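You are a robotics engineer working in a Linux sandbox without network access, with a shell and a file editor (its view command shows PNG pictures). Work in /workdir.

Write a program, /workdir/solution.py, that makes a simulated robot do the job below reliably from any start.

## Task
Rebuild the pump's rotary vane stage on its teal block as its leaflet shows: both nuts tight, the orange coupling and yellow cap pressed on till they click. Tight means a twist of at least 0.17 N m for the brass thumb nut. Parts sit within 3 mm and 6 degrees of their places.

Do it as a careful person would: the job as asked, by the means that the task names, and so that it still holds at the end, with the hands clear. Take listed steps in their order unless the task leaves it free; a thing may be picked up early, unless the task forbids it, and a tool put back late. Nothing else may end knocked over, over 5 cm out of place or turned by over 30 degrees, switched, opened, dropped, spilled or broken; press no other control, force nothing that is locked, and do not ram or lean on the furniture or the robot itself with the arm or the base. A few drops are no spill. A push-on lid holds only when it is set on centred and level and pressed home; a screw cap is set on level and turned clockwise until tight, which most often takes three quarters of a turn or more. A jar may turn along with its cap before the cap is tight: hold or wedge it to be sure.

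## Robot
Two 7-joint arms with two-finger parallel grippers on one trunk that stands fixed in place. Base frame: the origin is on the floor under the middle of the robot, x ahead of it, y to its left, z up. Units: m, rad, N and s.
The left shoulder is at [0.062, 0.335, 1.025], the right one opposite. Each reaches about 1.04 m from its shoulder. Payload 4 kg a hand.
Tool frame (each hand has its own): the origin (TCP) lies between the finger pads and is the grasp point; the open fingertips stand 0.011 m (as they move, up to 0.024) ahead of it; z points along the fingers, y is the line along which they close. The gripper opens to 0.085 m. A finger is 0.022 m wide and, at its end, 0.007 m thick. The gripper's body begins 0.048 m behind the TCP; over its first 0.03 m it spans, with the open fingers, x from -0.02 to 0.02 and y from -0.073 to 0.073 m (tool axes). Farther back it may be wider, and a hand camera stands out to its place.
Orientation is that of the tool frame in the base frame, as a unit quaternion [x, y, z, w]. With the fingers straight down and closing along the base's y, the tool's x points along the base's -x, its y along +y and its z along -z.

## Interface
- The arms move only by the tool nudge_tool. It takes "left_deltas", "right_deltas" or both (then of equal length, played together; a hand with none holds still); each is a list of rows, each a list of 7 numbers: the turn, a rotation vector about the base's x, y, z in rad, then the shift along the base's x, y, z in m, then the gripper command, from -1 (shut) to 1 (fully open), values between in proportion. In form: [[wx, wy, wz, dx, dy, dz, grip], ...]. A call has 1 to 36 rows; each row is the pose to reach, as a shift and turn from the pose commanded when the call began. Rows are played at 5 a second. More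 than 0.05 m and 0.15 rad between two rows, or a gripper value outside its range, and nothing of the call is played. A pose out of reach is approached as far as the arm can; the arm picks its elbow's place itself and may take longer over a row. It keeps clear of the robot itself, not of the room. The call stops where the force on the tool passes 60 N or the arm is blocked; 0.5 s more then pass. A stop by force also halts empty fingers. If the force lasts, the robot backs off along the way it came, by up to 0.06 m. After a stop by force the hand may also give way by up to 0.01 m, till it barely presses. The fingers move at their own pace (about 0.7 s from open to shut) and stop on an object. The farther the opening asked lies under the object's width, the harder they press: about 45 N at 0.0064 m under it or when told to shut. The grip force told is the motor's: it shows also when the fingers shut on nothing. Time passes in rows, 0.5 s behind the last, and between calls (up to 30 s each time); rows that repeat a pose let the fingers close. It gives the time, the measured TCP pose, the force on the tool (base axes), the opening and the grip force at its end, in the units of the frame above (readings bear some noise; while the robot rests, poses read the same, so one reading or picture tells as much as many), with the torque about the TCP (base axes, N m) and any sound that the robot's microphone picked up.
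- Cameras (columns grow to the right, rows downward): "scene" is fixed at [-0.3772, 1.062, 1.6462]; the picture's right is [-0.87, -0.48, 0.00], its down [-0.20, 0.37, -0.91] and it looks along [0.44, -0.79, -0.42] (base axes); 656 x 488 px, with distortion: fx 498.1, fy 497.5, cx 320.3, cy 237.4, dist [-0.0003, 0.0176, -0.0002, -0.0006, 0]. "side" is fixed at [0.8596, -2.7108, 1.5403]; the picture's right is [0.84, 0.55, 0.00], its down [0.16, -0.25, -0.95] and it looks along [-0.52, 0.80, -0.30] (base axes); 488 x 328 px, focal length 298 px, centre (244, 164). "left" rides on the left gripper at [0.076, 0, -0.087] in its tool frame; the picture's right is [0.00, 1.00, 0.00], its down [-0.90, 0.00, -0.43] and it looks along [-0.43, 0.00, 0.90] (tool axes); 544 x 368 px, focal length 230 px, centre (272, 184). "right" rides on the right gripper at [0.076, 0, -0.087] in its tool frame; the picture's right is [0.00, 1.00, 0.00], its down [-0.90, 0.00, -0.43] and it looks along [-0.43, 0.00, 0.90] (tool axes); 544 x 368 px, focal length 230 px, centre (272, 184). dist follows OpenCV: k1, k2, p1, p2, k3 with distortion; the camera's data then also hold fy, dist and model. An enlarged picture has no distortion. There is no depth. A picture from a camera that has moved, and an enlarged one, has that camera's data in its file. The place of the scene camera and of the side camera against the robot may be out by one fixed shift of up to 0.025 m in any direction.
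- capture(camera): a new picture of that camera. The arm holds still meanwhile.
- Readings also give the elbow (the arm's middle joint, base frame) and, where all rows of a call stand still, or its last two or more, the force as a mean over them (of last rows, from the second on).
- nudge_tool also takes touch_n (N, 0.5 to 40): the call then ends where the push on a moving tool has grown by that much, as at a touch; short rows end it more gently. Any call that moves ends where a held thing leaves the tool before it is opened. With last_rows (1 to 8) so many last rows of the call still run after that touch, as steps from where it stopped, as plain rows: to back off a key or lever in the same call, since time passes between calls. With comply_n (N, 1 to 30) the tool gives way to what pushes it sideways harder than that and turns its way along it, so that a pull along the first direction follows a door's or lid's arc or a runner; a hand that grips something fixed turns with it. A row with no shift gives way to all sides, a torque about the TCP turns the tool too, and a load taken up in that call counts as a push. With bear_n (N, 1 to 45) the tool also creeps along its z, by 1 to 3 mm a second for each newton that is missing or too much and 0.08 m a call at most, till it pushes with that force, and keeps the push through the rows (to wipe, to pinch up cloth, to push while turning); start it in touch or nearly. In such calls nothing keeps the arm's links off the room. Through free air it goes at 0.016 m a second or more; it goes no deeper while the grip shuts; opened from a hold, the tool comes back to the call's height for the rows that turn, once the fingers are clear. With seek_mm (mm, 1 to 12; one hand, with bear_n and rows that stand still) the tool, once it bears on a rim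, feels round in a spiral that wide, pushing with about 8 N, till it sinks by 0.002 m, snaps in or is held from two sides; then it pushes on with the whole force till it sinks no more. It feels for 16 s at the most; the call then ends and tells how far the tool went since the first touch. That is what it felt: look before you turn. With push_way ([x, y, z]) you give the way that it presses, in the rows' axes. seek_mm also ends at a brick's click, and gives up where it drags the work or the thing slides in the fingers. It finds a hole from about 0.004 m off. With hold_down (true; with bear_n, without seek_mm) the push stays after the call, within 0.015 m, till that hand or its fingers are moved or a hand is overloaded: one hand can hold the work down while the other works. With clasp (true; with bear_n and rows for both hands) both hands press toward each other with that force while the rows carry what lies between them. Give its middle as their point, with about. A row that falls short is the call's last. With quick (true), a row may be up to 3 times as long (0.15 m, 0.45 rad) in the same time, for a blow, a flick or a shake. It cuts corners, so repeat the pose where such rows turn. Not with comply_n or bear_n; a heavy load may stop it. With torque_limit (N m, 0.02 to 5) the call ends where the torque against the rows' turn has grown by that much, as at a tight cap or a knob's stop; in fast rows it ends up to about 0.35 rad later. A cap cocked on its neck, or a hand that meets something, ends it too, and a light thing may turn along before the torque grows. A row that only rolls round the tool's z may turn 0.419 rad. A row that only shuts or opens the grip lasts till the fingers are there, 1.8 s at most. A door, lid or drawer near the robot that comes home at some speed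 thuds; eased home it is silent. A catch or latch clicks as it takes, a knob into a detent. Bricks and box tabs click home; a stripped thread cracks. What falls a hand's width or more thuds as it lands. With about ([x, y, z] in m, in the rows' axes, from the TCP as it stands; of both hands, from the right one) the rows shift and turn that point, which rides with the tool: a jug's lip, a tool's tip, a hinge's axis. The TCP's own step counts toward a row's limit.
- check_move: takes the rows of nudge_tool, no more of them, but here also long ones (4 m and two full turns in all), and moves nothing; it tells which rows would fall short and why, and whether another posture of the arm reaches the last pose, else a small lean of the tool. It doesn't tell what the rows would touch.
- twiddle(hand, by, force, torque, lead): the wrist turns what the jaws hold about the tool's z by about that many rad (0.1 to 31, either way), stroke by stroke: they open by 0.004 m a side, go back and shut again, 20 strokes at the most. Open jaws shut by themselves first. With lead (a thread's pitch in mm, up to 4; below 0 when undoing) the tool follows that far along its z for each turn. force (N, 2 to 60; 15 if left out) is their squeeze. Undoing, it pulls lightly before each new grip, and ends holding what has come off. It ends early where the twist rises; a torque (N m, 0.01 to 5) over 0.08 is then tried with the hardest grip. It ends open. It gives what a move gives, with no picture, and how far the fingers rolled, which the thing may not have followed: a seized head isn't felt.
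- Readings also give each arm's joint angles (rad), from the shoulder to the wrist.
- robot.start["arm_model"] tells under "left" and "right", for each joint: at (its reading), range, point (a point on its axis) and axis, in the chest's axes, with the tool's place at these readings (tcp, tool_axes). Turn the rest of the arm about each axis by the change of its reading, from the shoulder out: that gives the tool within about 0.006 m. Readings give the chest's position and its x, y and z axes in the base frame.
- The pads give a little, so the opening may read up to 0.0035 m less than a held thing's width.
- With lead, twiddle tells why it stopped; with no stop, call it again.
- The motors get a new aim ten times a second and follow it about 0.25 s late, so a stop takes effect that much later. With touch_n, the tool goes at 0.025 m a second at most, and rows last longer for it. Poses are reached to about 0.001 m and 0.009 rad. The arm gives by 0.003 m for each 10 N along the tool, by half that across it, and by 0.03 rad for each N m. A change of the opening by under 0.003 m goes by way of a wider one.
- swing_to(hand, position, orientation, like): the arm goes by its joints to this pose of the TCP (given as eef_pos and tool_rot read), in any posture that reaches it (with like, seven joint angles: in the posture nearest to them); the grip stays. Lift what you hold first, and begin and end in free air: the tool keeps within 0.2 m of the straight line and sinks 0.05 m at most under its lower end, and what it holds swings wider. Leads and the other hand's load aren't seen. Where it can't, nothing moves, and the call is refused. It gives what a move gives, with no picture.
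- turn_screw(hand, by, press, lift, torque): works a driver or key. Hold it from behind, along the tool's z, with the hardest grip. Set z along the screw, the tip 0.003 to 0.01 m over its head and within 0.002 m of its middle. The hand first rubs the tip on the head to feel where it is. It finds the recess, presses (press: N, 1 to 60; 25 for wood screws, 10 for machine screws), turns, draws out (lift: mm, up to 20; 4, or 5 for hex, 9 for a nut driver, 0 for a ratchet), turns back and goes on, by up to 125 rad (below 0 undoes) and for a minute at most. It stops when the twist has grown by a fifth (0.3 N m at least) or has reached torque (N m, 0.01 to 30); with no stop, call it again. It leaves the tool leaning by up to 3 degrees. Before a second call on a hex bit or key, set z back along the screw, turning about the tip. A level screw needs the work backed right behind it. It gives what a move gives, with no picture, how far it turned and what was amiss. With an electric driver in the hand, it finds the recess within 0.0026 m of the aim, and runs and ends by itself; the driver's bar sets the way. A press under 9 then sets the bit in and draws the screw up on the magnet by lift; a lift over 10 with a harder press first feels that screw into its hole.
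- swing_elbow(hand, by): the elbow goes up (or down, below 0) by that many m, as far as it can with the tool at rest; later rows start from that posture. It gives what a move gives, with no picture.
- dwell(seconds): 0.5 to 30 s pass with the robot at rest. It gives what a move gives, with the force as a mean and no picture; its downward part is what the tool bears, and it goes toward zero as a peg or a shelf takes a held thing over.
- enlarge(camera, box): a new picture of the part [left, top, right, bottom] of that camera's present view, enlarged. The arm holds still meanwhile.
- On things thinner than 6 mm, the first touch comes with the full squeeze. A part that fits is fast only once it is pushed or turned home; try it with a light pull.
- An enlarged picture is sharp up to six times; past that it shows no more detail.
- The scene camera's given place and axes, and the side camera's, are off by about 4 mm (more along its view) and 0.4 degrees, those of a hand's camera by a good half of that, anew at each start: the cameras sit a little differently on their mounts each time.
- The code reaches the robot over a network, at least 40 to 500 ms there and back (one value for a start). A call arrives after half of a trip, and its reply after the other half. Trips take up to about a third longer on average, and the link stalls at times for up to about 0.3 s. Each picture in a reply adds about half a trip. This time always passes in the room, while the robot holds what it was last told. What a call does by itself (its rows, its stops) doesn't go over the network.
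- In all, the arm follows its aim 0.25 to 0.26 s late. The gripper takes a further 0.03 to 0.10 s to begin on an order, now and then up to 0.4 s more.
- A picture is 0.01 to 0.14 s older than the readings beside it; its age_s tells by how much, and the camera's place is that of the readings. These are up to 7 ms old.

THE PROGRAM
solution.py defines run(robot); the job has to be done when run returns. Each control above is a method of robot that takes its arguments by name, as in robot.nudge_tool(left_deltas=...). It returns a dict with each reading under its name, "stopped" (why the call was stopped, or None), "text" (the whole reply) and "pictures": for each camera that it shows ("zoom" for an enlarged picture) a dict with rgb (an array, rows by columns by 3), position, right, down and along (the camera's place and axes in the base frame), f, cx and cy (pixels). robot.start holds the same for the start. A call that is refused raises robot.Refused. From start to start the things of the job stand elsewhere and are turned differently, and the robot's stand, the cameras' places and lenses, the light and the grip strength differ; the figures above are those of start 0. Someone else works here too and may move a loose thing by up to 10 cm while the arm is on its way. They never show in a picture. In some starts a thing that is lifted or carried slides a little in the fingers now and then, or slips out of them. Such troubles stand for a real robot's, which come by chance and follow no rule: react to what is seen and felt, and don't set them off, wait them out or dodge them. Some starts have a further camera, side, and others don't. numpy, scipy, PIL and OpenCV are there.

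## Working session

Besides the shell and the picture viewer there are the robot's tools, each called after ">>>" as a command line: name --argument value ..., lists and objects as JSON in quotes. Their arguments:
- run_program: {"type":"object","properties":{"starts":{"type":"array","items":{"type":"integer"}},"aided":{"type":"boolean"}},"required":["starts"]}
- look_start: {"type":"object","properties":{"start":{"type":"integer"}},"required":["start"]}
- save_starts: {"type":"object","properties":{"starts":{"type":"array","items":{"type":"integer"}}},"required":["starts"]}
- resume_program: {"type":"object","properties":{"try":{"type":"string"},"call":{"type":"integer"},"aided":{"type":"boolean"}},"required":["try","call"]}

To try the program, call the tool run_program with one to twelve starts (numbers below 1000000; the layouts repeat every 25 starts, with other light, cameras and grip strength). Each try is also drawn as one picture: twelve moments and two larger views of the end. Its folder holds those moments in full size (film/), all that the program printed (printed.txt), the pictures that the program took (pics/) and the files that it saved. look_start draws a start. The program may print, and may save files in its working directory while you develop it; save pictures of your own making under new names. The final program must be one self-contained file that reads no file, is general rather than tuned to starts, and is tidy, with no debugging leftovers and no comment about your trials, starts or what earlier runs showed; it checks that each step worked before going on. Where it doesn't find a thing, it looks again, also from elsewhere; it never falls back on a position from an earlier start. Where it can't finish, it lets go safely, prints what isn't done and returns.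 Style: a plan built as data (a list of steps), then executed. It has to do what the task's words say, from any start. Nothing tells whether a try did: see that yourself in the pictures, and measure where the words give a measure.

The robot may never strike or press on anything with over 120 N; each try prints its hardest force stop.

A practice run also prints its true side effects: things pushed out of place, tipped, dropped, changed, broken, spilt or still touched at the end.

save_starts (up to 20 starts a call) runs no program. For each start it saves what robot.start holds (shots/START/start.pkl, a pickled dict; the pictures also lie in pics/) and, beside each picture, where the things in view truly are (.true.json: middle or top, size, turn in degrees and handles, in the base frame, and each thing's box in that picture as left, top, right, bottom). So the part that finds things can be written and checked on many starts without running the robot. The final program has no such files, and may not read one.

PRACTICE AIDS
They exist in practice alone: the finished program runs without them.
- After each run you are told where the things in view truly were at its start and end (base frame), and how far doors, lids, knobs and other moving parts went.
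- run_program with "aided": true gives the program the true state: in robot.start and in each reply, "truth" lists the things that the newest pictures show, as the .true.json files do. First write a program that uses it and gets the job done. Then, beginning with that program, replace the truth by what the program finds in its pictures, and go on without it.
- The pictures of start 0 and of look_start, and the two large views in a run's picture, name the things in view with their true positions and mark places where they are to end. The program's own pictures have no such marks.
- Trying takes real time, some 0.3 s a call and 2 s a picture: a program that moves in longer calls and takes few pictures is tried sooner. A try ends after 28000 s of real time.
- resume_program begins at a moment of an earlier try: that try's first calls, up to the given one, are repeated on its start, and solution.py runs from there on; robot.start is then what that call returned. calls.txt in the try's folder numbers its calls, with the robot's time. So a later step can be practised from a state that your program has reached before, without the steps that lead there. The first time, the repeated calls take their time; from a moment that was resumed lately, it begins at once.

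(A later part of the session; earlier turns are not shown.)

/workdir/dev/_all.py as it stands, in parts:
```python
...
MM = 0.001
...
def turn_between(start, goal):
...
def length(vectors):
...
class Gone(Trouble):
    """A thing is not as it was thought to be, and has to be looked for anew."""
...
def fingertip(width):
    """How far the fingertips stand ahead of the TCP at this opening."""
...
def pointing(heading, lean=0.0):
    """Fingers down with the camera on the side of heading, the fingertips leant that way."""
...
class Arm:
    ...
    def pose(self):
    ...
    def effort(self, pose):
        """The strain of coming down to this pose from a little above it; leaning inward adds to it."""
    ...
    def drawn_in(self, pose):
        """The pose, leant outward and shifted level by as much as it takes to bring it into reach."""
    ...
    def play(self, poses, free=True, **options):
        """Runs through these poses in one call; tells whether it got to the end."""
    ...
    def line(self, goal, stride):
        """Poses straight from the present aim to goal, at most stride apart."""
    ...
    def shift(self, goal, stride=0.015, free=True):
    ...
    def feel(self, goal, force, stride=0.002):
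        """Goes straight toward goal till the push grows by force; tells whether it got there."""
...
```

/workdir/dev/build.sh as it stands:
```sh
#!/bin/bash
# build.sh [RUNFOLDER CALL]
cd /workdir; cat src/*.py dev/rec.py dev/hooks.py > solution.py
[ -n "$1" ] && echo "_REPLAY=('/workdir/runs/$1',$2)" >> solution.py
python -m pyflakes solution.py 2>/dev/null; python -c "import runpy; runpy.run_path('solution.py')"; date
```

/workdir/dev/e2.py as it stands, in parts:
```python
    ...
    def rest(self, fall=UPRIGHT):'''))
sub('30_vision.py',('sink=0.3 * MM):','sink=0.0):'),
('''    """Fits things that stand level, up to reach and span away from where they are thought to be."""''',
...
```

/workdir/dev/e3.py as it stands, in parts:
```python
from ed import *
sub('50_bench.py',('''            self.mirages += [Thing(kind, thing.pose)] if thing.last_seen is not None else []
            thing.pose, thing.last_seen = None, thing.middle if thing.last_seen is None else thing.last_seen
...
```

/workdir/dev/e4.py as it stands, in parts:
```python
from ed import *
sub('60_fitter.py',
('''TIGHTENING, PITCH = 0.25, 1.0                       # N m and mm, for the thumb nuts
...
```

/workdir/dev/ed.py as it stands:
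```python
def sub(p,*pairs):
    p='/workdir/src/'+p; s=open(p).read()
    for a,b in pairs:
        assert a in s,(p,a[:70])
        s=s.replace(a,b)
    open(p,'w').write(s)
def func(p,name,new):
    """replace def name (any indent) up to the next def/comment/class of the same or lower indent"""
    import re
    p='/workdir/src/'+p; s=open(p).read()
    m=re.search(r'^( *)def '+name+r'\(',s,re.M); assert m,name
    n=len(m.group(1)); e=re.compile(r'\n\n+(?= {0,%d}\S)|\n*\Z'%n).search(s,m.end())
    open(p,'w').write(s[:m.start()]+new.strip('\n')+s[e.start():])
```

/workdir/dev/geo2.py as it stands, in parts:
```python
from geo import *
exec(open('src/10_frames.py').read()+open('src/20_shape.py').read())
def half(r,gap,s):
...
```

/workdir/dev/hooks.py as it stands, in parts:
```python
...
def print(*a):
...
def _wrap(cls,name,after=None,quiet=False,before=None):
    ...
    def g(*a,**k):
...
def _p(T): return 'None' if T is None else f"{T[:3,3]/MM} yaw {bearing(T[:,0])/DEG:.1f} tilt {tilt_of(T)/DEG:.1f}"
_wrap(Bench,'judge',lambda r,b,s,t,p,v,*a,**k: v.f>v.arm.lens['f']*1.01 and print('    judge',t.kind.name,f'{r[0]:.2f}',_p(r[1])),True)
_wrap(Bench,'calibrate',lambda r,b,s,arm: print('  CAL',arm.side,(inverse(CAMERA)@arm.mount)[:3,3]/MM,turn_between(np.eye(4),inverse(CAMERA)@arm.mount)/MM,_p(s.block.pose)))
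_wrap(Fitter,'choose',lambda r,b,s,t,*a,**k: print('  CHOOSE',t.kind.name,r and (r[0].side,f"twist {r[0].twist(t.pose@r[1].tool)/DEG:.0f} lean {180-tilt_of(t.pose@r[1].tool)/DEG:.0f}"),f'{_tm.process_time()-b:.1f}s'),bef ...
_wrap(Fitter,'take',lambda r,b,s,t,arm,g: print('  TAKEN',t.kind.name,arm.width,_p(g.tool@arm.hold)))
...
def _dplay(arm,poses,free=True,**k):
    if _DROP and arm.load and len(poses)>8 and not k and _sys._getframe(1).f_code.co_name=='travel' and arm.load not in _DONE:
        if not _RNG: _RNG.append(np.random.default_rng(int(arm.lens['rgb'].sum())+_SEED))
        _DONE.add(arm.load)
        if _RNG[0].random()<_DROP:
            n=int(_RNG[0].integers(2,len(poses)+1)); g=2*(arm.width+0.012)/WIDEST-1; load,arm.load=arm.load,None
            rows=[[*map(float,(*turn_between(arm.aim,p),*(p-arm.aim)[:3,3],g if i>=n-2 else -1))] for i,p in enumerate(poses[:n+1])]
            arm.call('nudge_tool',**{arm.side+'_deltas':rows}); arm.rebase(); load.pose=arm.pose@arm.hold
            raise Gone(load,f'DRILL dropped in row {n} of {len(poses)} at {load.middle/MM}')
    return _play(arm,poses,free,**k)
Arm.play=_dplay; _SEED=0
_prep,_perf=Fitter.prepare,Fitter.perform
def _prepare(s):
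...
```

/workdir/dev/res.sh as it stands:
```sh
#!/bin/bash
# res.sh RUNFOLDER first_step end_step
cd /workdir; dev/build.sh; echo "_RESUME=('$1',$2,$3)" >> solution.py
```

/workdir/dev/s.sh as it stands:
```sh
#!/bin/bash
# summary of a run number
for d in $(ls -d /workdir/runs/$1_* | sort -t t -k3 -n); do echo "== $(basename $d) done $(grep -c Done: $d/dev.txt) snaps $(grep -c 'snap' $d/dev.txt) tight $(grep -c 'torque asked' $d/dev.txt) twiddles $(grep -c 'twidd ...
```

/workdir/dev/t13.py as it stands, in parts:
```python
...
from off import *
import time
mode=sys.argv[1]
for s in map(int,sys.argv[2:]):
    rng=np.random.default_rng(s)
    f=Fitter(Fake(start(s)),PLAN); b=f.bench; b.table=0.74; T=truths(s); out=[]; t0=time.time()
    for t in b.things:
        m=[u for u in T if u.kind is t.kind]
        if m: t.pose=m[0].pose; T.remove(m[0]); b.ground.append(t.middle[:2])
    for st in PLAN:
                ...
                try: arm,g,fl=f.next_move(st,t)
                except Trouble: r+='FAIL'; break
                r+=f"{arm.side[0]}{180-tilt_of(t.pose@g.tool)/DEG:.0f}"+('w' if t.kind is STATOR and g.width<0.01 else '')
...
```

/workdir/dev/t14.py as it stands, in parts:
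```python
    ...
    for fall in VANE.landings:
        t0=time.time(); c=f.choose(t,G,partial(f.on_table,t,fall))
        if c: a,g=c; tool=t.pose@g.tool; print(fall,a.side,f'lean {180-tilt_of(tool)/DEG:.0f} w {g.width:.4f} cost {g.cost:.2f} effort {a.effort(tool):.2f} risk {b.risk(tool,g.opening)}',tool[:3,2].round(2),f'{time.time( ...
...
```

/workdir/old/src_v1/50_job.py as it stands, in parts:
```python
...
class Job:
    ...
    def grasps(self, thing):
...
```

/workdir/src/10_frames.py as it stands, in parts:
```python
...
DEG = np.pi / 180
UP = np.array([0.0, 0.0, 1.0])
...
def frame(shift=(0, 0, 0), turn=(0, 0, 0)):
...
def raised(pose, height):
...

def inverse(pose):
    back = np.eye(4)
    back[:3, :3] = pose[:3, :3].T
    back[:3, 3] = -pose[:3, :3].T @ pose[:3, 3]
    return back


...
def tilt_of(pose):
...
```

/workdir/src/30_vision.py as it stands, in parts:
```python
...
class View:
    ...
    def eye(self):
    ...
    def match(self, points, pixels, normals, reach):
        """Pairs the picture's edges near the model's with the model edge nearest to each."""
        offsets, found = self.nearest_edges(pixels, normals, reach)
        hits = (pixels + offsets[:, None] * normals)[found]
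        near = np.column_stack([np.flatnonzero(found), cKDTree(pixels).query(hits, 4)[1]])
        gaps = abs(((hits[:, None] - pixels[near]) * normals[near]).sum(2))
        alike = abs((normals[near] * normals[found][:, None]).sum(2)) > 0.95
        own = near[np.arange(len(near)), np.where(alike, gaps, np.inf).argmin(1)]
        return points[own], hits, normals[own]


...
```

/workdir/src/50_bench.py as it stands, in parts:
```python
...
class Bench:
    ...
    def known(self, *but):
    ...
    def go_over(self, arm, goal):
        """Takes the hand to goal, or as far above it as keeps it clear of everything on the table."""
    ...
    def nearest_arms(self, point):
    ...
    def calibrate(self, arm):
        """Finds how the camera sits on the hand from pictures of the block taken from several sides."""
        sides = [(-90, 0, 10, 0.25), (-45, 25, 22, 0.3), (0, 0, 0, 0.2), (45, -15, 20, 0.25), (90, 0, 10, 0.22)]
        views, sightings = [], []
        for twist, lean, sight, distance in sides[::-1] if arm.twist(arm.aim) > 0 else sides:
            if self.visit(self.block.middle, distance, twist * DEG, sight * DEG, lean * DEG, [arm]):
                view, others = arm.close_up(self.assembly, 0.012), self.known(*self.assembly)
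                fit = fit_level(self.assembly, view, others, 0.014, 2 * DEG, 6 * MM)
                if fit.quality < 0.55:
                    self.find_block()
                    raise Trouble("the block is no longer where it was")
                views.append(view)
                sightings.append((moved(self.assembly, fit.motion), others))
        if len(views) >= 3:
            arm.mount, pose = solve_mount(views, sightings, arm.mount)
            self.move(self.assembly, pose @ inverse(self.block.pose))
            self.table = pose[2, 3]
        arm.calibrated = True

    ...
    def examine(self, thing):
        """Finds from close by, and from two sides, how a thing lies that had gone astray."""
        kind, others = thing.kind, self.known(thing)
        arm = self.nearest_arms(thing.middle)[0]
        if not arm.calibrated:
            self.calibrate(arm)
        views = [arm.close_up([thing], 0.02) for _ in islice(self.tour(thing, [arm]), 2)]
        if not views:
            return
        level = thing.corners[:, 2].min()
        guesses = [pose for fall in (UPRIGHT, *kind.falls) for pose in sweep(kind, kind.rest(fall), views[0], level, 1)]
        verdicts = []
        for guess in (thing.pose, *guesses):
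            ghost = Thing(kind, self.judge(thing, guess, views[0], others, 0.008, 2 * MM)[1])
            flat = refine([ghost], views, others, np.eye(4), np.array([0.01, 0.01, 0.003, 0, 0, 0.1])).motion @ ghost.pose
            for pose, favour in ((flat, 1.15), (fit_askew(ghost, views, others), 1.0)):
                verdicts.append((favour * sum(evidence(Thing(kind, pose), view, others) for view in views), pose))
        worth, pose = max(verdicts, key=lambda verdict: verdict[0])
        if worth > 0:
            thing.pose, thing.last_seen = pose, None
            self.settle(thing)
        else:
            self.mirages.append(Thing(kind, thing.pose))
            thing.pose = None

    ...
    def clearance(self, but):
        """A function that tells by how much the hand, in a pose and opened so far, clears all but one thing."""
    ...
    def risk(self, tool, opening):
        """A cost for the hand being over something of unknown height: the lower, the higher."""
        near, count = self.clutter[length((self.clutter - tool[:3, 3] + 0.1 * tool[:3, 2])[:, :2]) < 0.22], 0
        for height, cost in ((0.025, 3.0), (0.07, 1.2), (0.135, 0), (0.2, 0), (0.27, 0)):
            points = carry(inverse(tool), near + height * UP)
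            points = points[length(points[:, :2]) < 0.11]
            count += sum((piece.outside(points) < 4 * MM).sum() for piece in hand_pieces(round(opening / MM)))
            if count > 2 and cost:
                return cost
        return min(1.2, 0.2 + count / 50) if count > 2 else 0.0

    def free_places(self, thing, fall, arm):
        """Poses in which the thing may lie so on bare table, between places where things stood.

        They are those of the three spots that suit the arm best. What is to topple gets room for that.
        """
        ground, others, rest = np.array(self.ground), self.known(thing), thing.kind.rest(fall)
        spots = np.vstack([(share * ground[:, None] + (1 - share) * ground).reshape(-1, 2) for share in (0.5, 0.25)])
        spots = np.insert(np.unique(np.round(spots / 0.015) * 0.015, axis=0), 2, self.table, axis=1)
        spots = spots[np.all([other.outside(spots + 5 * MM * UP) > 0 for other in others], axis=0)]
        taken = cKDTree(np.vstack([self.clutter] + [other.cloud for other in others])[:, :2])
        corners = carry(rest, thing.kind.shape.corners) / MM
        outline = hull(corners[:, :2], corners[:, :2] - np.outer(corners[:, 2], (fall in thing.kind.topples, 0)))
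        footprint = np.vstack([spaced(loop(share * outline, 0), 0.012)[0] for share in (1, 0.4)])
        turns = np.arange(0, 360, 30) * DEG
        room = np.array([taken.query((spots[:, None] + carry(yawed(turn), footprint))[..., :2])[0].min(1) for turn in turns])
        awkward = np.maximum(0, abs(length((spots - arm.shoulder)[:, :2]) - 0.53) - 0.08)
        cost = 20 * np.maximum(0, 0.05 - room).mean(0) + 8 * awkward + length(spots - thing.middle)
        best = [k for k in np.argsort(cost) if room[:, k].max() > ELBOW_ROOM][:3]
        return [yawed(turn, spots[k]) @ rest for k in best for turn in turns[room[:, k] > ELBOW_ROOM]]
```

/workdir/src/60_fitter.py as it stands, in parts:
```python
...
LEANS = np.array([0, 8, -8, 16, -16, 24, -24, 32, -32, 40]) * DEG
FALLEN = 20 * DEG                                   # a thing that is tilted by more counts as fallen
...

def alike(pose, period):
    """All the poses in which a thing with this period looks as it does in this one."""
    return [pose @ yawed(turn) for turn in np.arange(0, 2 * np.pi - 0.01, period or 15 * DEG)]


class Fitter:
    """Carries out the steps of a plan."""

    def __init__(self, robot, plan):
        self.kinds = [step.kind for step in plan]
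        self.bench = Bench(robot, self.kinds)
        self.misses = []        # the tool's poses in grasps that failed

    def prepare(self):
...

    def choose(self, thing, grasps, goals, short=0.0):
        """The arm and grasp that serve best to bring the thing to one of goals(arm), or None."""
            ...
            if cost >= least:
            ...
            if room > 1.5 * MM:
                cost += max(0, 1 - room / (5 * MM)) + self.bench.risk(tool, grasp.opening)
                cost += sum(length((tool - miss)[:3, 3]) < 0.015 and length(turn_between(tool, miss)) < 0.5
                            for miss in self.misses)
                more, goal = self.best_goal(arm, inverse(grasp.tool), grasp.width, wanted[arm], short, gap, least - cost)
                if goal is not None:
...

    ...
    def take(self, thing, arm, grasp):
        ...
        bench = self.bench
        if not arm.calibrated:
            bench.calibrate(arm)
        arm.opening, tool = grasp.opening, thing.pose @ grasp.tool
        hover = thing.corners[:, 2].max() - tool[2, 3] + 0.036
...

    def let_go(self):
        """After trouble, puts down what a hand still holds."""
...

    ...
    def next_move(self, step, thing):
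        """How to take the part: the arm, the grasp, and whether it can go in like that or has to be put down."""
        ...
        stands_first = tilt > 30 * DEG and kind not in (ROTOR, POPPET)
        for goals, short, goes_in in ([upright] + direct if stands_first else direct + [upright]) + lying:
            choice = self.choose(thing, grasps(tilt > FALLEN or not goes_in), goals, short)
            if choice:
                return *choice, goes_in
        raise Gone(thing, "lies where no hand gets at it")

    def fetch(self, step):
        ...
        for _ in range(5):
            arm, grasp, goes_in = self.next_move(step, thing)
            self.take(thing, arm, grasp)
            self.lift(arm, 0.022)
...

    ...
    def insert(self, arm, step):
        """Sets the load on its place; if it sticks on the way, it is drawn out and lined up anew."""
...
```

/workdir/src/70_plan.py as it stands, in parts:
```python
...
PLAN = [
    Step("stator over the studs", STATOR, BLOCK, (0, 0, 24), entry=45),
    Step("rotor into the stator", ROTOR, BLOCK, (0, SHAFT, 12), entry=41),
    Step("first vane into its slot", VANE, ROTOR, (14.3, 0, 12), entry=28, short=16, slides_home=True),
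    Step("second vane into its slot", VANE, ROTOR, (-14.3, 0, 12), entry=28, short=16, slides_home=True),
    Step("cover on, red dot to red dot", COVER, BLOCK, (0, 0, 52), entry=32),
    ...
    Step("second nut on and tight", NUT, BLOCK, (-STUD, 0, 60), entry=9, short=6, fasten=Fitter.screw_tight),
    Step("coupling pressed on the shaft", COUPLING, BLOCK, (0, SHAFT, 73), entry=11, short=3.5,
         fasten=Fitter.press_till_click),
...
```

```bash
cd /workdir; python - <<'E'
import sys; sys.path.insert(0,'dev')
from ed import sub, func
sub('60_fitter.py',
('''    def choose(self, thing, grasps, goals, short=0.0):''','''    def choose(self, thing, grasps, goals, short, most_risk=np.inf):'''),
('''                cost += max(0, 1 - room / (5 * MM)) + self.bench.risk(tool, grasp.opening)
                cost += sum(length((tool - miss)[:3, 3]) < 0.015 and length(turn_between(tool, miss)) < 0.5
                            for miss in self.misses)
''','''                risk = self.bench.risk(tool, grasp.opening) + self.times_missed(tool)
                if risk > most_risk:
                    continue
                cost += max(0, 1 - room / (5 * MM)) + risk
'''),
('''    def choose(self''','''    def times_missed(self, tool):
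        return sum(length((tool - miss)[:3, 3]) < 0.015 and length(turn_between(tool, miss)) < 0.5 for miss in self.misses)

    def choose(self'''),
('''        for goals, short, goes_in in ([upright] + direct if stands_first else direct + [upright]) + lying:
            choice = self.choose(thing, grasps(tilt > FALLEN or not goes_in), goals, short)
''','''        moves = ([upright] + direct if stands_first else direct + [upright]) + lying
        for most_risk, (goals, short, goes_in) in product((1.1, np.inf), moves):
            choice = self.choose(thing, grasps(tilt > FALLEN or not goes_in), goals, short, most_risk)
'''))
sub('50_bench.py',("return min(1.2, 0.2 + count / 50)","return min(1.0, 0.2 + count / 50)"))
sub('70_plan.py',("short=3.5,","short=5,"))
E
cd dev; sed -i 's/partial(f.on_table,t,fall))/partial(f.on_table,t,fall),0,1.1)/' t14.py; cat >> t14.py <<'E'
    t0=time.time(); a,g,fl=f.next_move(PLAN[3],t); print('MOVE',a.side,g.width,fl,b.risk(t.pose@g.tool,g.opening),time.time()-t0)
E
python t14.py 145
```

```text
025_start53 [0.7796 0.023  0.7427] clutter near 107
(0, 0) None
(90, 90) left lean 20 w 0.0269 cost 1.87 effort 0.01 risk 1.0 [ 0.24 -0.24 -0.94] 0.3
(90, 0) None
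MOVE left 0.026900000000000035 False 1.0 0.7498221397399902
024_start41 [ 0.7274 -0.0446  0.7427] clutter near 109
(0, 0) None
(90, 90) left lean 20 w 0.0269 cost 2.57 effort 0.00 risk 0.72 [ 0.27 -0.22 -0.94] 0.3
(90, 0) None
MOVE left 0.02689999999999998 False 0.72 0.6930232048034668
```

```bash
cd /workdir; python - <<'E'
import sys; sys.path.insert(0,'dev')
from ed import sub, func
sub('60_fitter.py',
('''        if not arm.calibrated:
            bench.calibrate(arm)
        arm.opening, tool''','''        bench.calibrate(arm)
        arm.opening, tool'''),
('''    def let_go(self):''','''    def drag_clear(self, thing):
        """Slides a thing that cannot be pinched toward open table, with the shut fingertips on top of it."""
        bench, corners = self.bench, thing.corners
        gap, way = bench.clearance(thing), bench.way_out(thing)
        top = corners[corners[:, 2] > corners[:, 2].max() - MM].mean(0)
        for share, lean, turn, arm in product((0, 0.15, 0.3), LEANS, range(0, 360, 15), bench.nearest_arms(top)):
            tool = frame(top + share * way) @ pointing(turn * DEG, lean) @ frame(-fingertip(0) * UP)
            if all(arm.effort(pose) < 1 and gap(pose, 0) > MM for pose in (tool, frame(way) @ tool)):
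                bench.calibrate(arm)
                arm.opening = 0.0
                bench.go_over(arm, raised(tool, 0.03))
                arm.feel(raised(tool, -2 * MM), 3, 0.003)
                if (arm.pose - tool)[2, 3] < 4 * MM:
                    arm.play(arm.line(frame(way) @ arm.aim, 0.002), False, bear_n=3, push_way=[0, 0, -1])
                arm.shift(arm.drawn_in(raised(arm.aim, 0.05)))
                return

    def let_go(self):'''),
('''                return *choice, goes_in
        raise Gone(thing, "lies where no hand gets at it")''','''                return *choice, goes_in
        return None'''),
('''            arm, grasp, goes_in = self.next_move(step, thing)
''','''            move = self.next_move(step, thing)
            if move is None:
                self.drag_clear(thing)
                raise Gone(thing, "lay where no hand could pinch it")
            arm, grasp, goes_in = move
'''))
sub('50_bench.py',
('''        if not arm.calibrated:
            self.calibrate(arm)
''','''        self.calibrate(arm)
'''),
('''        """Finds how the camera sits on the hand from pictures of the block taken from several sides."""
''','''        """Finds, once for each arm, how the camera sits on the hand, from pictures of the block from several sides."""
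        if arm.calibrated:
            return
'''),
('''    def free_places(self''','''    def way_out(self, thing):
        """A short level shift that takes the thing away from what is beside it, or else toward the robot."""
        around = cKDTree(np.vstack([self.clutter] + [other.cloud for other in self.known(thing)]))

        def room(way):
            gaps = [min(0.02, around.query(thing.cloud + share * way)[0].min()) for share in (0.2, 0.5, 1)]
            return sum(gaps) - 0.05 * length(thing.middle + way)
        return max((0.03 * pose[:3, 0] for pose in alike(np.eye(4), 0)), key=room)

    def free_places(self'''))
s=open('src/60_fitter.py').read()
a=s.index('def alike('); b=s.index('class Fitter')
alike=s[a:b]; open('src/60_fitter.py','w').write(s[:a]+s[b:])
sub('10_frames.py',('def inverse(pose):',alike+'def inverse(pose):'))
sub('30_vision.py',("        alike = abs((normals","        parallel = abs((normals"),("np.where(alike, gaps","np.where(parallel, gaps"))
s=open('dev/hooks.py').read()
s=s.replace("_sys._getframe(1).f_code.co_name=='travel'","_sys._getframe(2).f_code.co_name=='travel'")
s=s.replace("_wrap(Bench,'calibrate',lambda r,b,s,arm: print(","_wrap(Bench,'calibrate',lambda r,b,s,arm: b or print(").replace("_p(s.block.pose)))\n","_p(s.block.pose)),before=lambda s,arm: arm.calibrated)\n")
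s=s.replace("_prep,_perf=","""_wrap(Fitter,'drag_clear',lambda r,b,s,t: print('  DRAG',t.kind.name,_p(t.pose),s.bench.way_out(t)/MM))
_FORCEDRAG=0; _DRAGGED=set(); _nm=Fitter.next_move
def _next(s,st,t):
    if _FORCEDRAG and tilt_of(t.pose)>0.5 and t not in _DRAGGED: _DRAGGED.add(t); return None
    return _nm(s,st,t)
Fitter.next_move=_next
_prep,_perf=""")
open('dev/hooks.py','w').write(s)
for f in ('dev/t13.py','dev/t6.py'):
    s=open(f).read().replace("except Trouble: r+='FAIL'; break","except TypeError: r+='FAIL'+drag(f,t); break").replace("import time\n","""import time
def drag(f,t):
    def stop(arm,g): raise KeyError(f'[drag {arm.side[0]} {180-tilt_of(g)/DEG:.0f}]')
    f.bench.go_over=stop
    try: f.drag_clear(t); return '[none]'
    except KeyError as e:
        t.pose=frame(f.bench.way_out(t))@t.pose; return e.args[0]+str(f.next_move(st,t) is not None)
""")
    open(f,'w').write(s)
E
cd dev; (timeout 560 python t13.py f 0 1 2 3 4 9 > /tmp/a.txt 2>&1 &  timeout 560 python t13.py f 13 16 19 20 23 > /tmp/b.txt 2>&1; wait); cat /tmp/a.txt /tmp/b.txt
```

```text
0 vane90(0):FAIL[drag r 15]True 12s
1 vane90(4):FAIL[drag l 0]True vane90(3):FAIL[none] b nut47(4):FAIL[drag l 0]True 26s
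2 vane90(1):FAIL[drag r 0]True 10s
3 vane90(1):FAIL[drag r 10]True 18s
4 b nut47(3):FAIL[drag l 0]True 21s
9 vane90(2):FAIL[drag r 0]True 13s
13 b nut47(0):FAIL[drag l 0]True 14s
16 vane90(0):FAIL[drag r 5]True 8s
19 b nut47(9):FAIL[drag r 0]True 23s
20 vane90(2):FAIL[drag r 0]True 18s
23 vane90(4):FAIL[drag l 0]False 20s
```

```bash
cd /workdir; dev/build.sh; echo "PLAN=PLAN[:5]" >> solution.py; sed -i 's/^PLAN=PLAN\[:5\]/_pf=Fitter.perform\nFitter.perform=lambda s,st: _pf(s,st) if any(st is x for x in PLAN[:4]) else None/' solution.py; tail -3 solution.py
```

```text
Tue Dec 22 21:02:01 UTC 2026
    finally: print('END cpu',_tm.process_time())
_pf=Fitter.perform
Fitter.perform=lambda s,st: _pf(s,st) if any(st is x for x in PLAN[:4]) else None
```

>>> run_program --starts '[72,53,41]'

```text
start 72: the program ran to its end; ended at 254 s after 148 calls; force stops 0; side effects: none; picture: runs/026_start72/film.png
truly, at the start (base frame, m): pump block middle [0.644, -0.01, 0.775], turned -44.0 degrees; pump stator middle [0.642, 0.186, 0.754], turned -47.0 degrees; slotted rotor middle [0.848, -0.079, 0.782], turned -55.0 degrees; pump vane middle [0.767, -0.136, 0.771], turned -55.0 degrees; stator cover middle [0.417, 0.017, 0.75], turned -110.0 degrees; inlet strainer middle [0.496, 0.223, 0.752], turned 132.0 degrees; exhaust poppet middle [0.727, -0.164, 0.757], turned -55.0 degrees; brass thumb nut middle [0.497, 0.144, 0.748], turned 176.0 degrees; brass thumb nut middle [0.657, -0.187, 0.748], turned 121.0 degrees; drive coupling middle [0.631, -0.115, 0.75], turned -31.0 degrees; exhaust cap middle [0.489, -0.08, 0.755], turned 116.0 degrees; funnel lid middle [0.803, -0.315, 0.753], turned -45.0 degrees; funnel cup middle [0.838,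 -0.202, 0.774], turned -45.0 degrees; rotary vane stage leaflet middle [0.84, 0.285, 0.873], turned -43.0 degrees; rotor stand middle [0.787, -0.122, 0.753], turned -55.0 degrees; rubber bung middle [0.88, -0.286, 0.751], turned -45.0 degrees
truly, at the end (base frame, m): pump block middle [0.644, -0.01, 0.775], turned -44.0 degrees; pump stator middle [0.644, -0.01, 0.778], turned -44.0 degrees; slotted rotor middle [0.646, -0.008, 0.788], turned -44.0 degrees; pump vane middle [0.657, -0.018, 0.777], turned 136.0 degrees; pump vane middle [0.635, 0.003, 0.777], turned -44.0 degrees; stator cover middle [0.417, 0.017, 0.75], turned -110.0 degrees; inlet strainer middle [0.496, 0.223, 0.752], turned 132.0 degrees; exhaust poppet middle [0.727, -0.164, 0.757], turned -55.0 degrees; brass thumb nut middle [0.497, 0.144, 0.748], turned 176.0 degrees; brass thumb nut middle [0.657, -0.187, 0.748], turned 121.0 degrees; drive coupling middle [0.631, -0.115, 0.75], turned -31.0 degrees; exhaust cap middle [0.489, -0.08, 0.755], turned 116.0 degrees; door lever middle [0.609, 0.766, 1.021], turned to -0.0 degrees (shut 0.0, open 40.0)
truly, parts that move: door lever turns from 0 (shut) to 40 (open) degrees: -0 at the start, -0 to -0 on the way, -0 at the end

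start 53: the program ran to its end; ended at 241 s after 142 calls; force stops 0; side effects: none; picture: runs/026_start53/film.png
truly, at the start (base frame, m): pump block middle [0.604, 0.221, 0.775], turned -45.0 degrees; pump stator middle [0.495, 0.394, 0.754], turned 150.0 degrees; slotted rotor middle [0.793, 0.127, 0.782], turned -58.0 degrees; pump vane middle [0.709, 0.074, 0.771], turned -58.0 degrees; pump vane middle [0.749, 0.099, 0.771], turned -58.0 degrees; stator cover middle [0.347, 0.216, 0.75], turned 54.0 degrees; inlet strainer middle [0.41, 0.364, 0.752], turned 141.0 degrees; exhaust poppet middle [0.668, 0.048, 0.757], turned -58.0 degrees; brass thumb nut middle [0.533, 0.109, 0.748], turned -106.0 degrees; brass thumb nut middle [0.433, 0.141, 0.748], turned 60.0 degrees; drive coupling middle [0.713, 0.305, 0.75], turned 10.0 degrees; exhaust cap middle [0.479, 0.206, 0.755], turned -49.0 degrees
truly, at the end (base frame, m): pump block middle [0.604, 0.221, 0.775], turned -45.0 degrees; pump stator middle [0.604, 0.221, 0.778], turned 135.0 degrees; slotted rotor middle [0.605, 0.222, 0.788], turned -45.0 degrees; pump vane middle [0.615, 0.213, 0.777], turned -45.0 degrees; pump vane middle [0.595, 0.233, 0.777], turned -44.0 degrees; stator cover middle [0.347, 0.216, 0.75], turned 54.0 degrees; inlet strainer middle [0.41, 0.364, 0.752], turned 141.0 degrees; exhaust poppet middle [0.668, 0.048, 0.757], turned -58.0 degrees; brass thumb nut middle [0.533, 0.109, 0.748], turned -106.0 degrees; brass thumb nut middle [0.433, 0.141, 0.748], turned 60.0 degrees; drive coupling middle [0.713, 0.305, 0.75], turned 10.0 degrees; exhaust cap middle [0.479, 0.206, 0.755], turned -49.0 degrees

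start 41: the program ran to its end; ended at 214 s after 138 calls; force stops 0; side effects: none; picture: runs/026_start41/film.png
truly, at the start (base frame, m): pump block middle [0.508, 0.212, 0.775], turned 145.0 degrees; pump stator middle [0.613, 0.287, 0.754], turned 133.0 degrees; slotted rotor middle [0.766, 0.061, 0.782], turned -53.0 degrees; pump vane middle [0.687, 0.001, 0.771], turned -53.0 degrees; pump vane middle [0.725, 0.029, 0.771], turned -53.0 degrees; stator cover middle [0.348, 0.148, 0.75], turned -54.0 degrees; inlet strainer middle [0.523, -0.032, 0.752], turned 137.0 degrees; exhaust poppet middle [0.648, -0.028, 0.757], turned -53.0 degrees; brass thumb nut middle [0.491, 0.05, 0.748], turned 22.0 degrees; drive coupling middle [0.435, 0.027, 0.75], turned -55.0 degrees; exhaust cap middle [0.705, 0.209, 0.755], turned -88.0 degrees; rotary vane stage leaflet middle [0.772, 0.425, 0.873], turned -43.0 degrees
truly, at the end (base frame, m): pump block middle [0.508, 0.212, 0.775], turned 145.0 degrees; pump stator middle [0.507, 0.212, 0.778], turned 145.0 degrees; slotted rotor middle [0.506, 0.21, 0.788], turned -36.0 degrees; pump vane middle [0.493, 0.219, 0.777], turned -36.0 degrees; pump vane middle [0.517, 0.203, 0.777], turned 145.0 degrees; stator cover middle [0.348, 0.148, 0.75], turned -54.0 degrees; inlet strainer middle [0.523, -0.032, 0.752], turned 137.0 degrees; brass thumb nut middle [0.491, 0.05, 0.748], turned 22.0 degrees; brass thumb nut middle [0.332, 0.289, 0.748], turned -28.0 degrees; drive coupling middle [0.435, 0.027, 0.75], turned -55.0 degrees; exhaust cap middle [0.705, 0.209, 0.755], turned -88.0 degrees
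```

```bash
cd /workdir; dev/s.sh 026; sed -n '1,/Done: stator/p' runs/026_start72/dev.txt | grep -v "judge\|  fit" | cut -c1-170
```

```text
== 026_start41 done 11 snaps 0 tight 0 twiddles 0 seeks 0 [138 t214] END cpu 26.249
== 026_start53 done 11 snaps 0 tight 0 twiddles 0 seeks 0 [142 t240] END cpu 30.321
== 026_start72 done 11 snaps 0 tight 0 twiddles 0 seeks 0 [148 t254] END cpu 30.760
[17 t34]   CAL right [ 1.21 -2.5  -0.84] [ 1.63  1.22 -1.7 ] [645.27  -9.42 740.04] yaw -44.0 tilt 0.0
[36 t40]   CHOOSE stator ('left', 'twist -33 lean 0') 0.0s
[47 t81]   CAL left [ 0.02 -1.03 -0.39] [-1.42 -0.4   1.26] [644.35  -9.18 739.14] yaw -44.1 tilt 0.0
[50 t89]       feel 5 True [-0.17 -1.36 -0.52] [ 0.   0.5 -0.5]
[52 t91]       feel 5 True [-0.2  -0.57  0.01] [ 0.3 -0.1  0.3]
[53 t93]       feel 5 True [-0.7  -0.97 -0.4 ] [0.5 0.2 0.1]
[55 t94]   TAKEN stator 0.0581 [-0.19  0.08  0.67] yaw -0.5 tilt 0.2
[56 t97]       feel 12 True [-0.56 -0.39 -0.56] [-0.6  0.2 -5.7]
[58 t100]     HOLD True [-0.12 -0.05  0.45] [ 0.07  0.86 -0.22] q=0.93 0.0581
[64 t106]     HOLD True [-0.13  0.01  0.22] [ 0.09  0.03 -0.09] q=0.93 0.0581
[66 t111]       feel 5 False [ 0.11 -0.41 25.24] [ 2.  -1.8 -4.9]
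[67 t114]       feel 7 True [ 0.11 -0.21  1.94] [ 4.2 -2.1 -5.5]
[71 t116]   INSPECT stator [-0.3  -0.17 -0.16] yaw -0.1 tilt 0.4 q=0.99
[71 t116] Done: stator over the studs
```

```bash
cd /workdir; dev/res.sh 025_start72 0 1
```

```text
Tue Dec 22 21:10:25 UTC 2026
```

>>> resume_program --try "025_start72" --call 52

```text
start 72: the program ran to its end; ended at 268 s after 94 calls; force stops 0; side effects: none; picture: runs/027_start72/film.png
truly, at the start (base frame, m): pump block middle [0.644, -0.01, 0.775], turned -44.0 degrees; pump stator middle [0.642, 0.186, 0.754], turned -47.0 degrees; slotted rotor middle [0.848, -0.079, 0.782], turned -55.0 degrees; pump vane middle [0.767, -0.136, 0.771], turned -55.0 degrees; stator cover middle [0.417, 0.017, 0.75], turned -110.0 degrees; inlet strainer middle [0.496, 0.223, 0.752], turned 132.0 degrees; exhaust poppet middle [0.727, -0.164, 0.757], turned -55.0 degrees; brass thumb nut middle [0.497, 0.144, 0.748], turned 176.0 degrees; brass thumb nut middle [0.657, -0.187, 0.748], turned 121.0 degrees; drive coupling middle [0.631, -0.115, 0.75], turned -31.0 degrees; exhaust cap middle [0.489, -0.08, 0.755], turned 116.0 degrees; funnel lid middle [0.803, -0.315, 0.753], turned -45.0 degrees; funnel cup middle [0.838, -0.202, 0.774], turned -45.0 degrees; rotary vane stage leaflet middle [0.84, 0.285, 0.873], turned -43.0 degrees; rotor stand middle [0.787, -0.122, 0.753], turned -55.0 degrees; rubber bung middle [0.88, -0.286, 0.751], turned -45.0 degrees
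truly, at the end (base frame, m): pump block middle [0.644, -0.01, 0.775], turned -44.0 degrees; pump stator middle [0.645, -0.01, 0.778], turned -44.0 degrees; slotted rotor middle [0.848, -0.079, 0.782], turned -55.0 degrees; pump vane middle [0.767, -0.136, 0.771], turned -55.0 degrees; stator cover middle [0.417, 0.017, 0.75], turned -110.0 degrees; inlet strainer middle [0.496, 0.223, 0.752], turned 132.0 degrees; exhaust poppet middle [0.727, -0.164, 0.757], turned -55.0 degrees; brass thumb nut middle [0.497, 0.144, 0.748], turned 176.0 degrees; brass thumb nut middle [0.657, -0.187, 0.748], turned 121.0 degrees; drive coupling middle [0.631, -0.115, 0.75], turned -31.0 degrees; exhaust cap middle [0.489, -0.08, 0.755], turned 116.0 degrees; door lever middle [0.609, 0.766, 1.021], turned to -0.0 degrees (shut 0.0, open 40.0)
truly, parts that move: door lever turns from 0 (shut) to 40 (open) degrees: -0 at the start, -0 to -0 on the way, -0 at the end
```

```bash
cd /workdir; ls -d runs/027*; grep -v "judge\|  fit" runs/027*/dev.txt | cut -c1-170; dev/res.sh 025_start53 3 4
```

```text
runs/027_start72
[16 t120]   CAL right [ 0.72 -2.66 -1.44] [0.06 2.21 0.72] [645.29  -9.37 740.52] yaw -44.2 tilt 0.0
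[40 t164]   EXAMINE stator [649.43 101.16 740.52] yaw 135.8 tilt 0.0
[40 t164]   CHOOSE stator None 0.0s
[40 t164]   CHOOSE stator ('left', 'twist -23 lean 0') 0.4s
[52 t200]   CAL left [-0.15 -0.77 -1.12] [-1.48 -1.3   3.96] [644.36  -9.03 739.83] yaw -44.2 tilt 0.0
[55 t209]       feel 5 True [-0.8   0.78 -0.73] [-0.5 -1.1  0.8]
[57 t210]       feel 5 True [-1.34  0.49  0.22] [-0.5 -1.1 -0.2]
[58 t212]       feel 5 True [-1.94  0.39  0.19] [-0.2  0.7 -0.5]
[60 t214]   TAKEN stator 0.0579 [-2.17 -0.33 -0.23] yaw -0.6 tilt 0.2
[61 t216]       feel 12 True [-0.23 -0.34 -0.37] [ 0.3 -0.2 -4.9]
[63 t219]     HOLD True [-0.24  0.05  0.32] [ 0.02  0.59 -0.23] q=0.99 0.0579
[64 t225]       feel 4 True [-1.95  0.29 -0.57] [-1.   0.4 -5.6]
[65 t225]     HOLD True [-0.04  0.01  0.19] [0.01 0.   0.03] q=0.95 0.0579
[66 t228]       feel 4 False [-1.82  0.77  3.45] [ 0.   0.  -5.3]
[68 t231]   SETDOWN stator [645.   180.   739.83] yaw 150.0 tilt 0.0
[68 t231]   CHOOSE stator ('left', 'twist -17 lean 8') 0.0s
[74 t239]       feel 5 True [ 0.34 -0.44 -0.57] [ 0.1 -0.2  0.2]
[76 t241]   TAKEN stator 0.058 [ 0.3  -0.26  0.7 ] yaw -0.2 tilt 0.3
[77 t243]       feel 12 True [ 0.55  0.77 -1.8 ] [-0.1  0.2 -6.4]
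[79 t247]     HOLD True [-0.08  0.05  0.02] [ 0.06  0.47 -0.1 ] q=0.97 0.058
[85 t252]     HOLD True [-0.01 -0.04  0.01] [ 0.03  0.12 -0.01] q=0.95 0.058
[87 t258]       feel 5 True [ 0.47 -0.02  0.99] [-1.3  0.9 -0.9]
[91 t260]   INSPECT stator [ 0.11  0.27 -0.58] yaw 0.0 tilt 0.0 q=0.99
[91 t260] Done: stator over the studs
[91 t260] Done: rotor into the stator
[91 t260] Done: first vane into its slot
[91 t260] Done: second vane into its slot
[91 t260] Done: cover on, red dot to red dot
[91 t260] Done: first nut on and tight
[91 t260] Done: second nut on and tight
[91 t260] Done: coupling pressed on the shaft
[91 t260] Done: strainer into IN
[91 t260] Done: poppet into OUT
[91 t260] Done: cap pressed on over the poppet
[93 t268] END cpu 35.733998757
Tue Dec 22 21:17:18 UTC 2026
```

>>> resume_program --try "025_start53" --call 137

```text
start 53: the program ran to its end; ended at 459 s after 115 calls; force stops 0; side effects: none; picture: runs/028_start53/film.png
truly, at the start (base frame, m): pump block middle [0.604, 0.221, 0.775], turned -45.0 degrees; pump stator middle [0.495, 0.394, 0.754], turned 150.0 degrees; slotted rotor middle [0.793, 0.127, 0.782], turned -58.0 degrees; pump vane middle [0.709, 0.074, 0.771], turned -58.0 degrees; pump vane middle [0.749, 0.099, 0.771], turned -58.0 degrees; stator cover middle [0.347, 0.216, 0.75], turned 54.0 degrees; inlet strainer middle [0.41, 0.364, 0.752], turned 141.0 degrees; exhaust poppet middle [0.668, 0.048, 0.757], turned -58.0 degrees; brass thumb nut middle [0.533, 0.109, 0.748], turned -106.0 degrees; brass thumb nut middle [0.433, 0.141, 0.748], turned 60.0 degrees; drive coupling middle [0.713, 0.305, 0.75], turned 10.0 degrees; exhaust cap middle [0.479, 0.206, 0.755], turned -49.0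 degrees
truly, at the end (base frame, m): pump block middle [0.604, 0.221, 0.775], turned -45.0 degrees; pump stator middle [0.603, 0.221, 0.778], turned 135.0 degrees; slotted rotor middle [0.606, 0.223, 0.788], turned -45.0 degrees; pump vane middle [0.616, 0.213, 0.777], turned -45.0 degrees; pump vane middle [0.596, 0.233, 0.777], turned 135.0 degrees; stator cover middle [0.347, 0.216, 0.75], turned 54.0 degrees; inlet strainer middle [0.41, 0.364, 0.752], turned 141.0 degrees; exhaust poppet middle [0.668, 0.048, 0.757], turned -58.0 degrees; brass thumb nut middle [0.533, 0.109, 0.748], turned -106.0 degrees; brass thumb nut middle [0.433, 0.141, 0.748], turned 60.0 degrees; drive coupling middle [0.686, 0.361, 0.75], turned 10.0 degrees; exhaust cap middle [0.479, 0.206, 0.755], turned -49.0 degrees
```

```bash
cd /workdir; grep -v "judge\|  fit" runs/028*/dev.txt | cut -c1-170
```

```text
[16 t250]   CAL left [-0.26 -0.44 -1.01] [-1.27 -0.86  1.17] [603.71 220.66 740.13] yaw -44.8 tilt 0.0
[52 t317]   EXAMINE vane [769.8   13.66 743.  ] yaw 134.4 tilt 90.5
[52 t317] Done: stator over the studs
[52 t317] Done: rotor into the stator
[52 t317] Done: first vane into its slot
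[52 t317]   CHOOSE vane None 0.1s
[52 t317]   CHOOSE vane None 0.0s
[52 t317]   CHOOSE vane None 0.0s
[52 t317]   CHOOSE vane ('left', 'twist -26 lean 20') 0.3s
[55 t332]       feel 5 True [1.4  1.21 0.02] [-0.6  0.   0.7]
[57 t334]       feel 5 True [0.16 0.58 0.12] [ 0.4 -0.4 -0.1]
[58 t336]       feel 5 True [ 0.11 -0.17  0.04] [-0.9 -0.9  0.6]
[60 t337]   TAKEN vane 0.0266 [ 0.17  0.11 -0.  ] yaw 0.0 tilt 0.0
[61 t340]       feel 12 True [ 0.   -0.24  0.56] [ 0.3  0.1 -0.4]
[63 t345]     HOLD True [-0.15  0.    0.11] [-0.    0.03  0.  ] q=0.99 0.0266
[64 t351]       feel 4 True [0.89 0.27 0.6 ] [0.8 0.3 0.8]
[65 t351]     HOLD True [-0.1   0.    0.16] [ 0.    0.04 -0.  ] q=0.98 0.0266
[66 t354]       feel 4 False [1.09 0.16 3.13] [0.3 0.  0.7]
[72 t365]   EXAMINE vane [646.18 301.73 742.58] yaw 179.6 tilt 90.0
[72 t365]   SETDOWN vane [646.18 301.73 742.58] yaw 179.6 tilt 90.0
[72 t365]   CHOOSE vane ('left', 'twist -113 lean 52') 0.5s
[76 t383]       feel 5 True [ 1.34  0.88 -0.08] [ 0.3 -0.3  0.3]
[78 t385]       feel 5 True [0.05 0.15 0.28] [ 0.   0.2 -0.2]
[79 t386]       feel 5 True [-0.05  0.25  0.06] [-0.5 -0.9  1.4]
[81 t387]   TAKEN vane 0.0127 [ 0.17 -0.23 -0.34] yaw 0.0 tilt 0.4
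[82 t390]       feel 12 True [1.04 0.58 0.36] [-0.8 -0.5  0.5]
[85 t399]     HOLD True [-0.16  0.    0.19] [-0.   -0.21  0.  ] q=0.90 0.0127
[86 t406]       feel 4 True [ 0.26 -1.63  0.19] [ 0.4 -0.1 -0.7]
[87 t406]     HOLD True [-0.09 -0.    0.08] [ 0.   -0.11 -0.  ] q=0.92 0.0127
[88 t410]       feel 4 True [0.12 0.04 2.55] [-1.6 -0.1  4. ]
[90 t413]   SETDOWN vane [660.   330.   740.13] yaw 30.0 tilt 0.0
[90 t413]   CHOOSE vane ('left', 'twist 33 lean 8') 0.0s
[96 t424]       feel 5 True [ 0.78 -1.25 -0.52] [-0.7  0.4  0. ]
[98 t426]   TAKEN vane 0.0047 [-0.3   0.    0.67] yaw 0.0 tilt 0.1
[99 t428]       feel 12 True [ 0.35 -0.95  0.95] [-0.2 -0.1  0.1]
[107 t441]       feel 5 True [0.6  1.47 0.37] [-0.5 -0.3 -0.2]
[112 t449]   INSPECT vane [-0.02  0.06  0.31] yaw -0.6 tilt 0.2 q=0.69
[112 t449] Done: second vane into its slot
[112 t449] Done: cover on, red dot to red dot
[112 t449] Done: first nut on and tight
[112 t449] Done: second nut on and tight
[112 t449] Done: coupling pressed on the shaft
[112 t449] Done: strainer into IN
[112 t449] Done: poppet into OUT
[112 t449] Done: cap pressed on over the poppet
[114 t458] END cpu 39.884265013
```

```bash
cd /workdir; dev/res.sh 025_start72 0 1; echo "makeshift_grasps=lambda t: []" >> solution.py; python dev/fm.py 3 028_start53:-63,-70,-72,-75,-85,-92; ls runs/028_start53/film runs/028_start53/pics | tr '\n' ' ' | cut -c1-1500
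```

```text
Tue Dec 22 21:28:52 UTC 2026
runs/028_start53/film: 00_0s.png 01_27s.png 02_56s.png 03_74s.png 04_100s.png 05_126s.png 06_157s.png 07_201s.png 08_250s.png 09_295s.png 10_376s.png 11_459s.png  runs/028_start53/pics: 171_left.json 171_left.png 173_left.json 173_left.png 174_zoom.json 174_zoom.png 176_zoom.json 176_zoom.png 179_zoom.json 179_zoom.png 181_zoom.json 181_zoom.png 183_zoom.json 183_zoom.png 186_zoom.json 186_zoom.png 188_left.json 188_left.png 190_left.json 190_left.png 191_zoom.json 191_zoom.png 192_zoom.json 192_zoom.png 194_zoom.json 194_zoom.png 195_zoom.json 195_zoom.png 196_zoom.json 196_zoom.png 197_zoom.json 197_zoom.png 198_zoom.json 198_zoom.png 199_zoom.json 199_zoom.png 202_left.json 202_left.png 204_left.json 204_left.png 205_zoom.json 205_zoom.png 206_zoom.json 206_zoom.png 207_zoom.json 207_zoom.png 208_zoom.json 208_zoom.png 209_zoom.json 209_zoom.png 210_zoom.json 210_zoom.png 213_left.json 213_left.png 215_left.json 215_left.png 217_left.json 217_left.png 219_left.json 219_left.png 220_zoom.json 220_zoom.png 222_zoom.json 222_zoom.png 226_zoom.json 226_zoom.png 228_zoom.json 228_zoom.png 231_zoom.json 231_zoom.png 235_zoom.json 235_zoom.png 238_zoom.json 238_zoom.png 241_zoom.json 241_zoom.png 246_zoom.json 246_zoom.png 248_zoom.json 248_zoom.png 252_zoom.json 252_zoom.png 254_zoom.json 254_zoom.png 258_zoom.json 258_zoom.png 263_zoom.json 263_zoom.png 265_zoom.json 265_zoom.png 270_zoom.json 270_zoom.png 273_zoom.json 273_zoom.png 277_zoom.json 277_zoom.png 280_zoom.json 280_
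```

>>> resume_program --try "025_start72" --call 52

```text
start 72: the program ran to its end; ended at 273 s after 95 calls; force stops 0; side effects: none; picture: runs/029_start72/film.png
truly, at the start (base frame, m): pump block middle [0.644, -0.01, 0.775], turned -44.0 degrees; pump stator middle [0.642, 0.186, 0.754], turned -47.0 degrees; slotted rotor middle [0.848, -0.079, 0.782], turned -55.0 degrees; pump vane middle [0.767, -0.136, 0.771], turned -55.0 degrees; stator cover middle [0.417, 0.017, 0.75], turned -110.0 degrees; inlet strainer middle [0.496, 0.223, 0.752], turned 132.0 degrees; exhaust poppet middle [0.727, -0.164, 0.757], turned -55.0 degrees; brass thumb nut middle [0.497, 0.144, 0.748], turned 176.0 degrees; brass thumb nut middle [0.657, -0.187, 0.748], turned 121.0 degrees; drive coupling middle [0.631, -0.115, 0.75], turned -31.0 degrees; exhaust cap middle [0.489, -0.08, 0.755], turned 116.0 degrees; funnel lid middle [0.803, -0.315, 0.753], turned -45.0 degrees; funnel cup middle [0.838, -0.202, 0.774], turned -45.0 degrees; rotary vane stage leaflet middle [0.84, 0.285, 0.873], turned -43.0 degrees; rotor stand middle [0.787, -0.122, 0.753], turned -55.0 degrees; rubber bung middle [0.88, -0.286, 0.751], turned -45.0 degrees
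truly, at the end (base frame, m): pump block middle [0.644, -0.01, 0.775], turned -44.0 degrees; pump stator middle [0.644, -0.009, 0.778], turned -44.0 degrees; slotted rotor middle [0.848, -0.079, 0.782], turned -55.0 degrees; stator cover middle [0.417, 0.017, 0.75], turned -110.0 degrees; inlet strainer middle [0.496, 0.223, 0.752], turned 132.0 degrees; brass thumb nut middle [0.497, 0.144, 0.748], turned 176.0 degrees; drive coupling middle [0.631, -0.115, 0.75], turned -31.0 degrees; exhaust cap middle [0.489, -0.08, 0.755], turned 116.0 degrees; door lever middle [0.609, 0.766, 1.021], turned to -0.0 degrees (shut 0.0, open 40.0)
truly, parts that move: door lever turns from 0 (shut) to 40 (open) degrees: -0 at the start, -0 to -0 on the way, -0 at the end
```

```bash
cd /workdir; grep -v "judge\|  fit\|Done" runs/029*/dev.txt | cut -c1-170
```

```text
[16 t120]   CAL right [ 1.1  -2.65 -1.32] [0.38 1.08 0.48] [645.3   -9.44 740.49] yaw -44.2 tilt 0.0
[40 t162]   EXAMINE stator [649.23 101.24 740.49] yaw 135.7 tilt 0.0
[40 t162]   CHOOSE stator None 0.0s
[40 t162]   CHOOSE stator None 0.2s
[40 t162]   CHOOSE stator None 0.3s
[40 t162]   CHOOSE stator None 0.1s
[40 t162]   CHOOSE stator None 0.0s
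[40 t162]   CHOOSE stator ('left', 'twist -25 lean 0') 0.3s
[53 t200]   CAL left [-0.21 -0.6  -1.29] [-1.59 -0.37  2.13] [644.38  -8.93 740.04] yaw -44.1 tilt 0.0
[56 t209]       feel 5 True [ 0.3  -0.77 -0.1 ] [ 0.2  0.3 -0.3]
[58 t210]       feel 5 True [-0.19 -0.69  0.91] [ 0.3 -0.5 -0.6]
[59 t212]       feel 5 True [ 0.31 -0.19  0.88] [-0.6 -1.  -1. ]
[61 t213]   TAKEN stator 0.0085 [-0.17 -0.78 -0.94] yaw 1.1 tilt 0.2
[62 t216]       feel 12 True [ 1.08 -0.42  0.48] [ 0.3  0.4 -5. ]
[64 t220]     HOLD True [-0.07 -0.05  0.22] [ 0.08 -0.1   0.12] q=0.96 0.0085
[65 t226]       feel 4 True [-0.66 -0.11  0.01] [-0.3 -0.5 -5.7]
[66 t226]     HOLD True [-0.05 -0.01  0.32] [ 0.1   0.02 -0.05] q=0.96 0.0085
[67 t229]       feel 4 False [0.83 1.33 3.14] [ 0.3 -0.5 -5.7]
[69 t232]   SETDOWN stator [645.   180.   740.04] yaw 180.0 tilt 0.0
[69 t232]   CHOOSE stator ('left', 'twist 18 lean 24') 0.0s
[72 t239]       feel 5 True [-0.79  0.87 -0.8 ] [-0.4 -0.4  0.7]
[74 t241]       feel 5 True [-0.15  0.77  0.57] [-0.1  0.2 -0.9]
[75 t243]       feel 5 True [-0.85  0.47  0.15] [ 0.3  0.  -0.1]
[77 t244]   TAKEN stator 0.0578 [-0.88 -0.16 -0.03] yaw -0.1 tilt 0.1
[78 t247]       feel 12 True [-0.07  1.37 -0.87] [ 0.7  0.6 -5.6]
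[80 t251]     HOLD True [-0.06  0.07  0.18] [0.04 0.14 0.05] q=0.88 0.0578
[86 t256]     HOLD True [-0.05 -0.04  0.12] [0.03 0.06 0.11] q=0.91 0.0578
[88 t262]       feel 5 True [-0.18  0.09  0.8 ] [-0.3 -0.2 -4.5]
[92 t265]   INSPECT stator [-0.26  0.1  -0.68] yaw 0.0 tilt 0.2 q=0.99
[94 t273] END cpu 34.362247772
```

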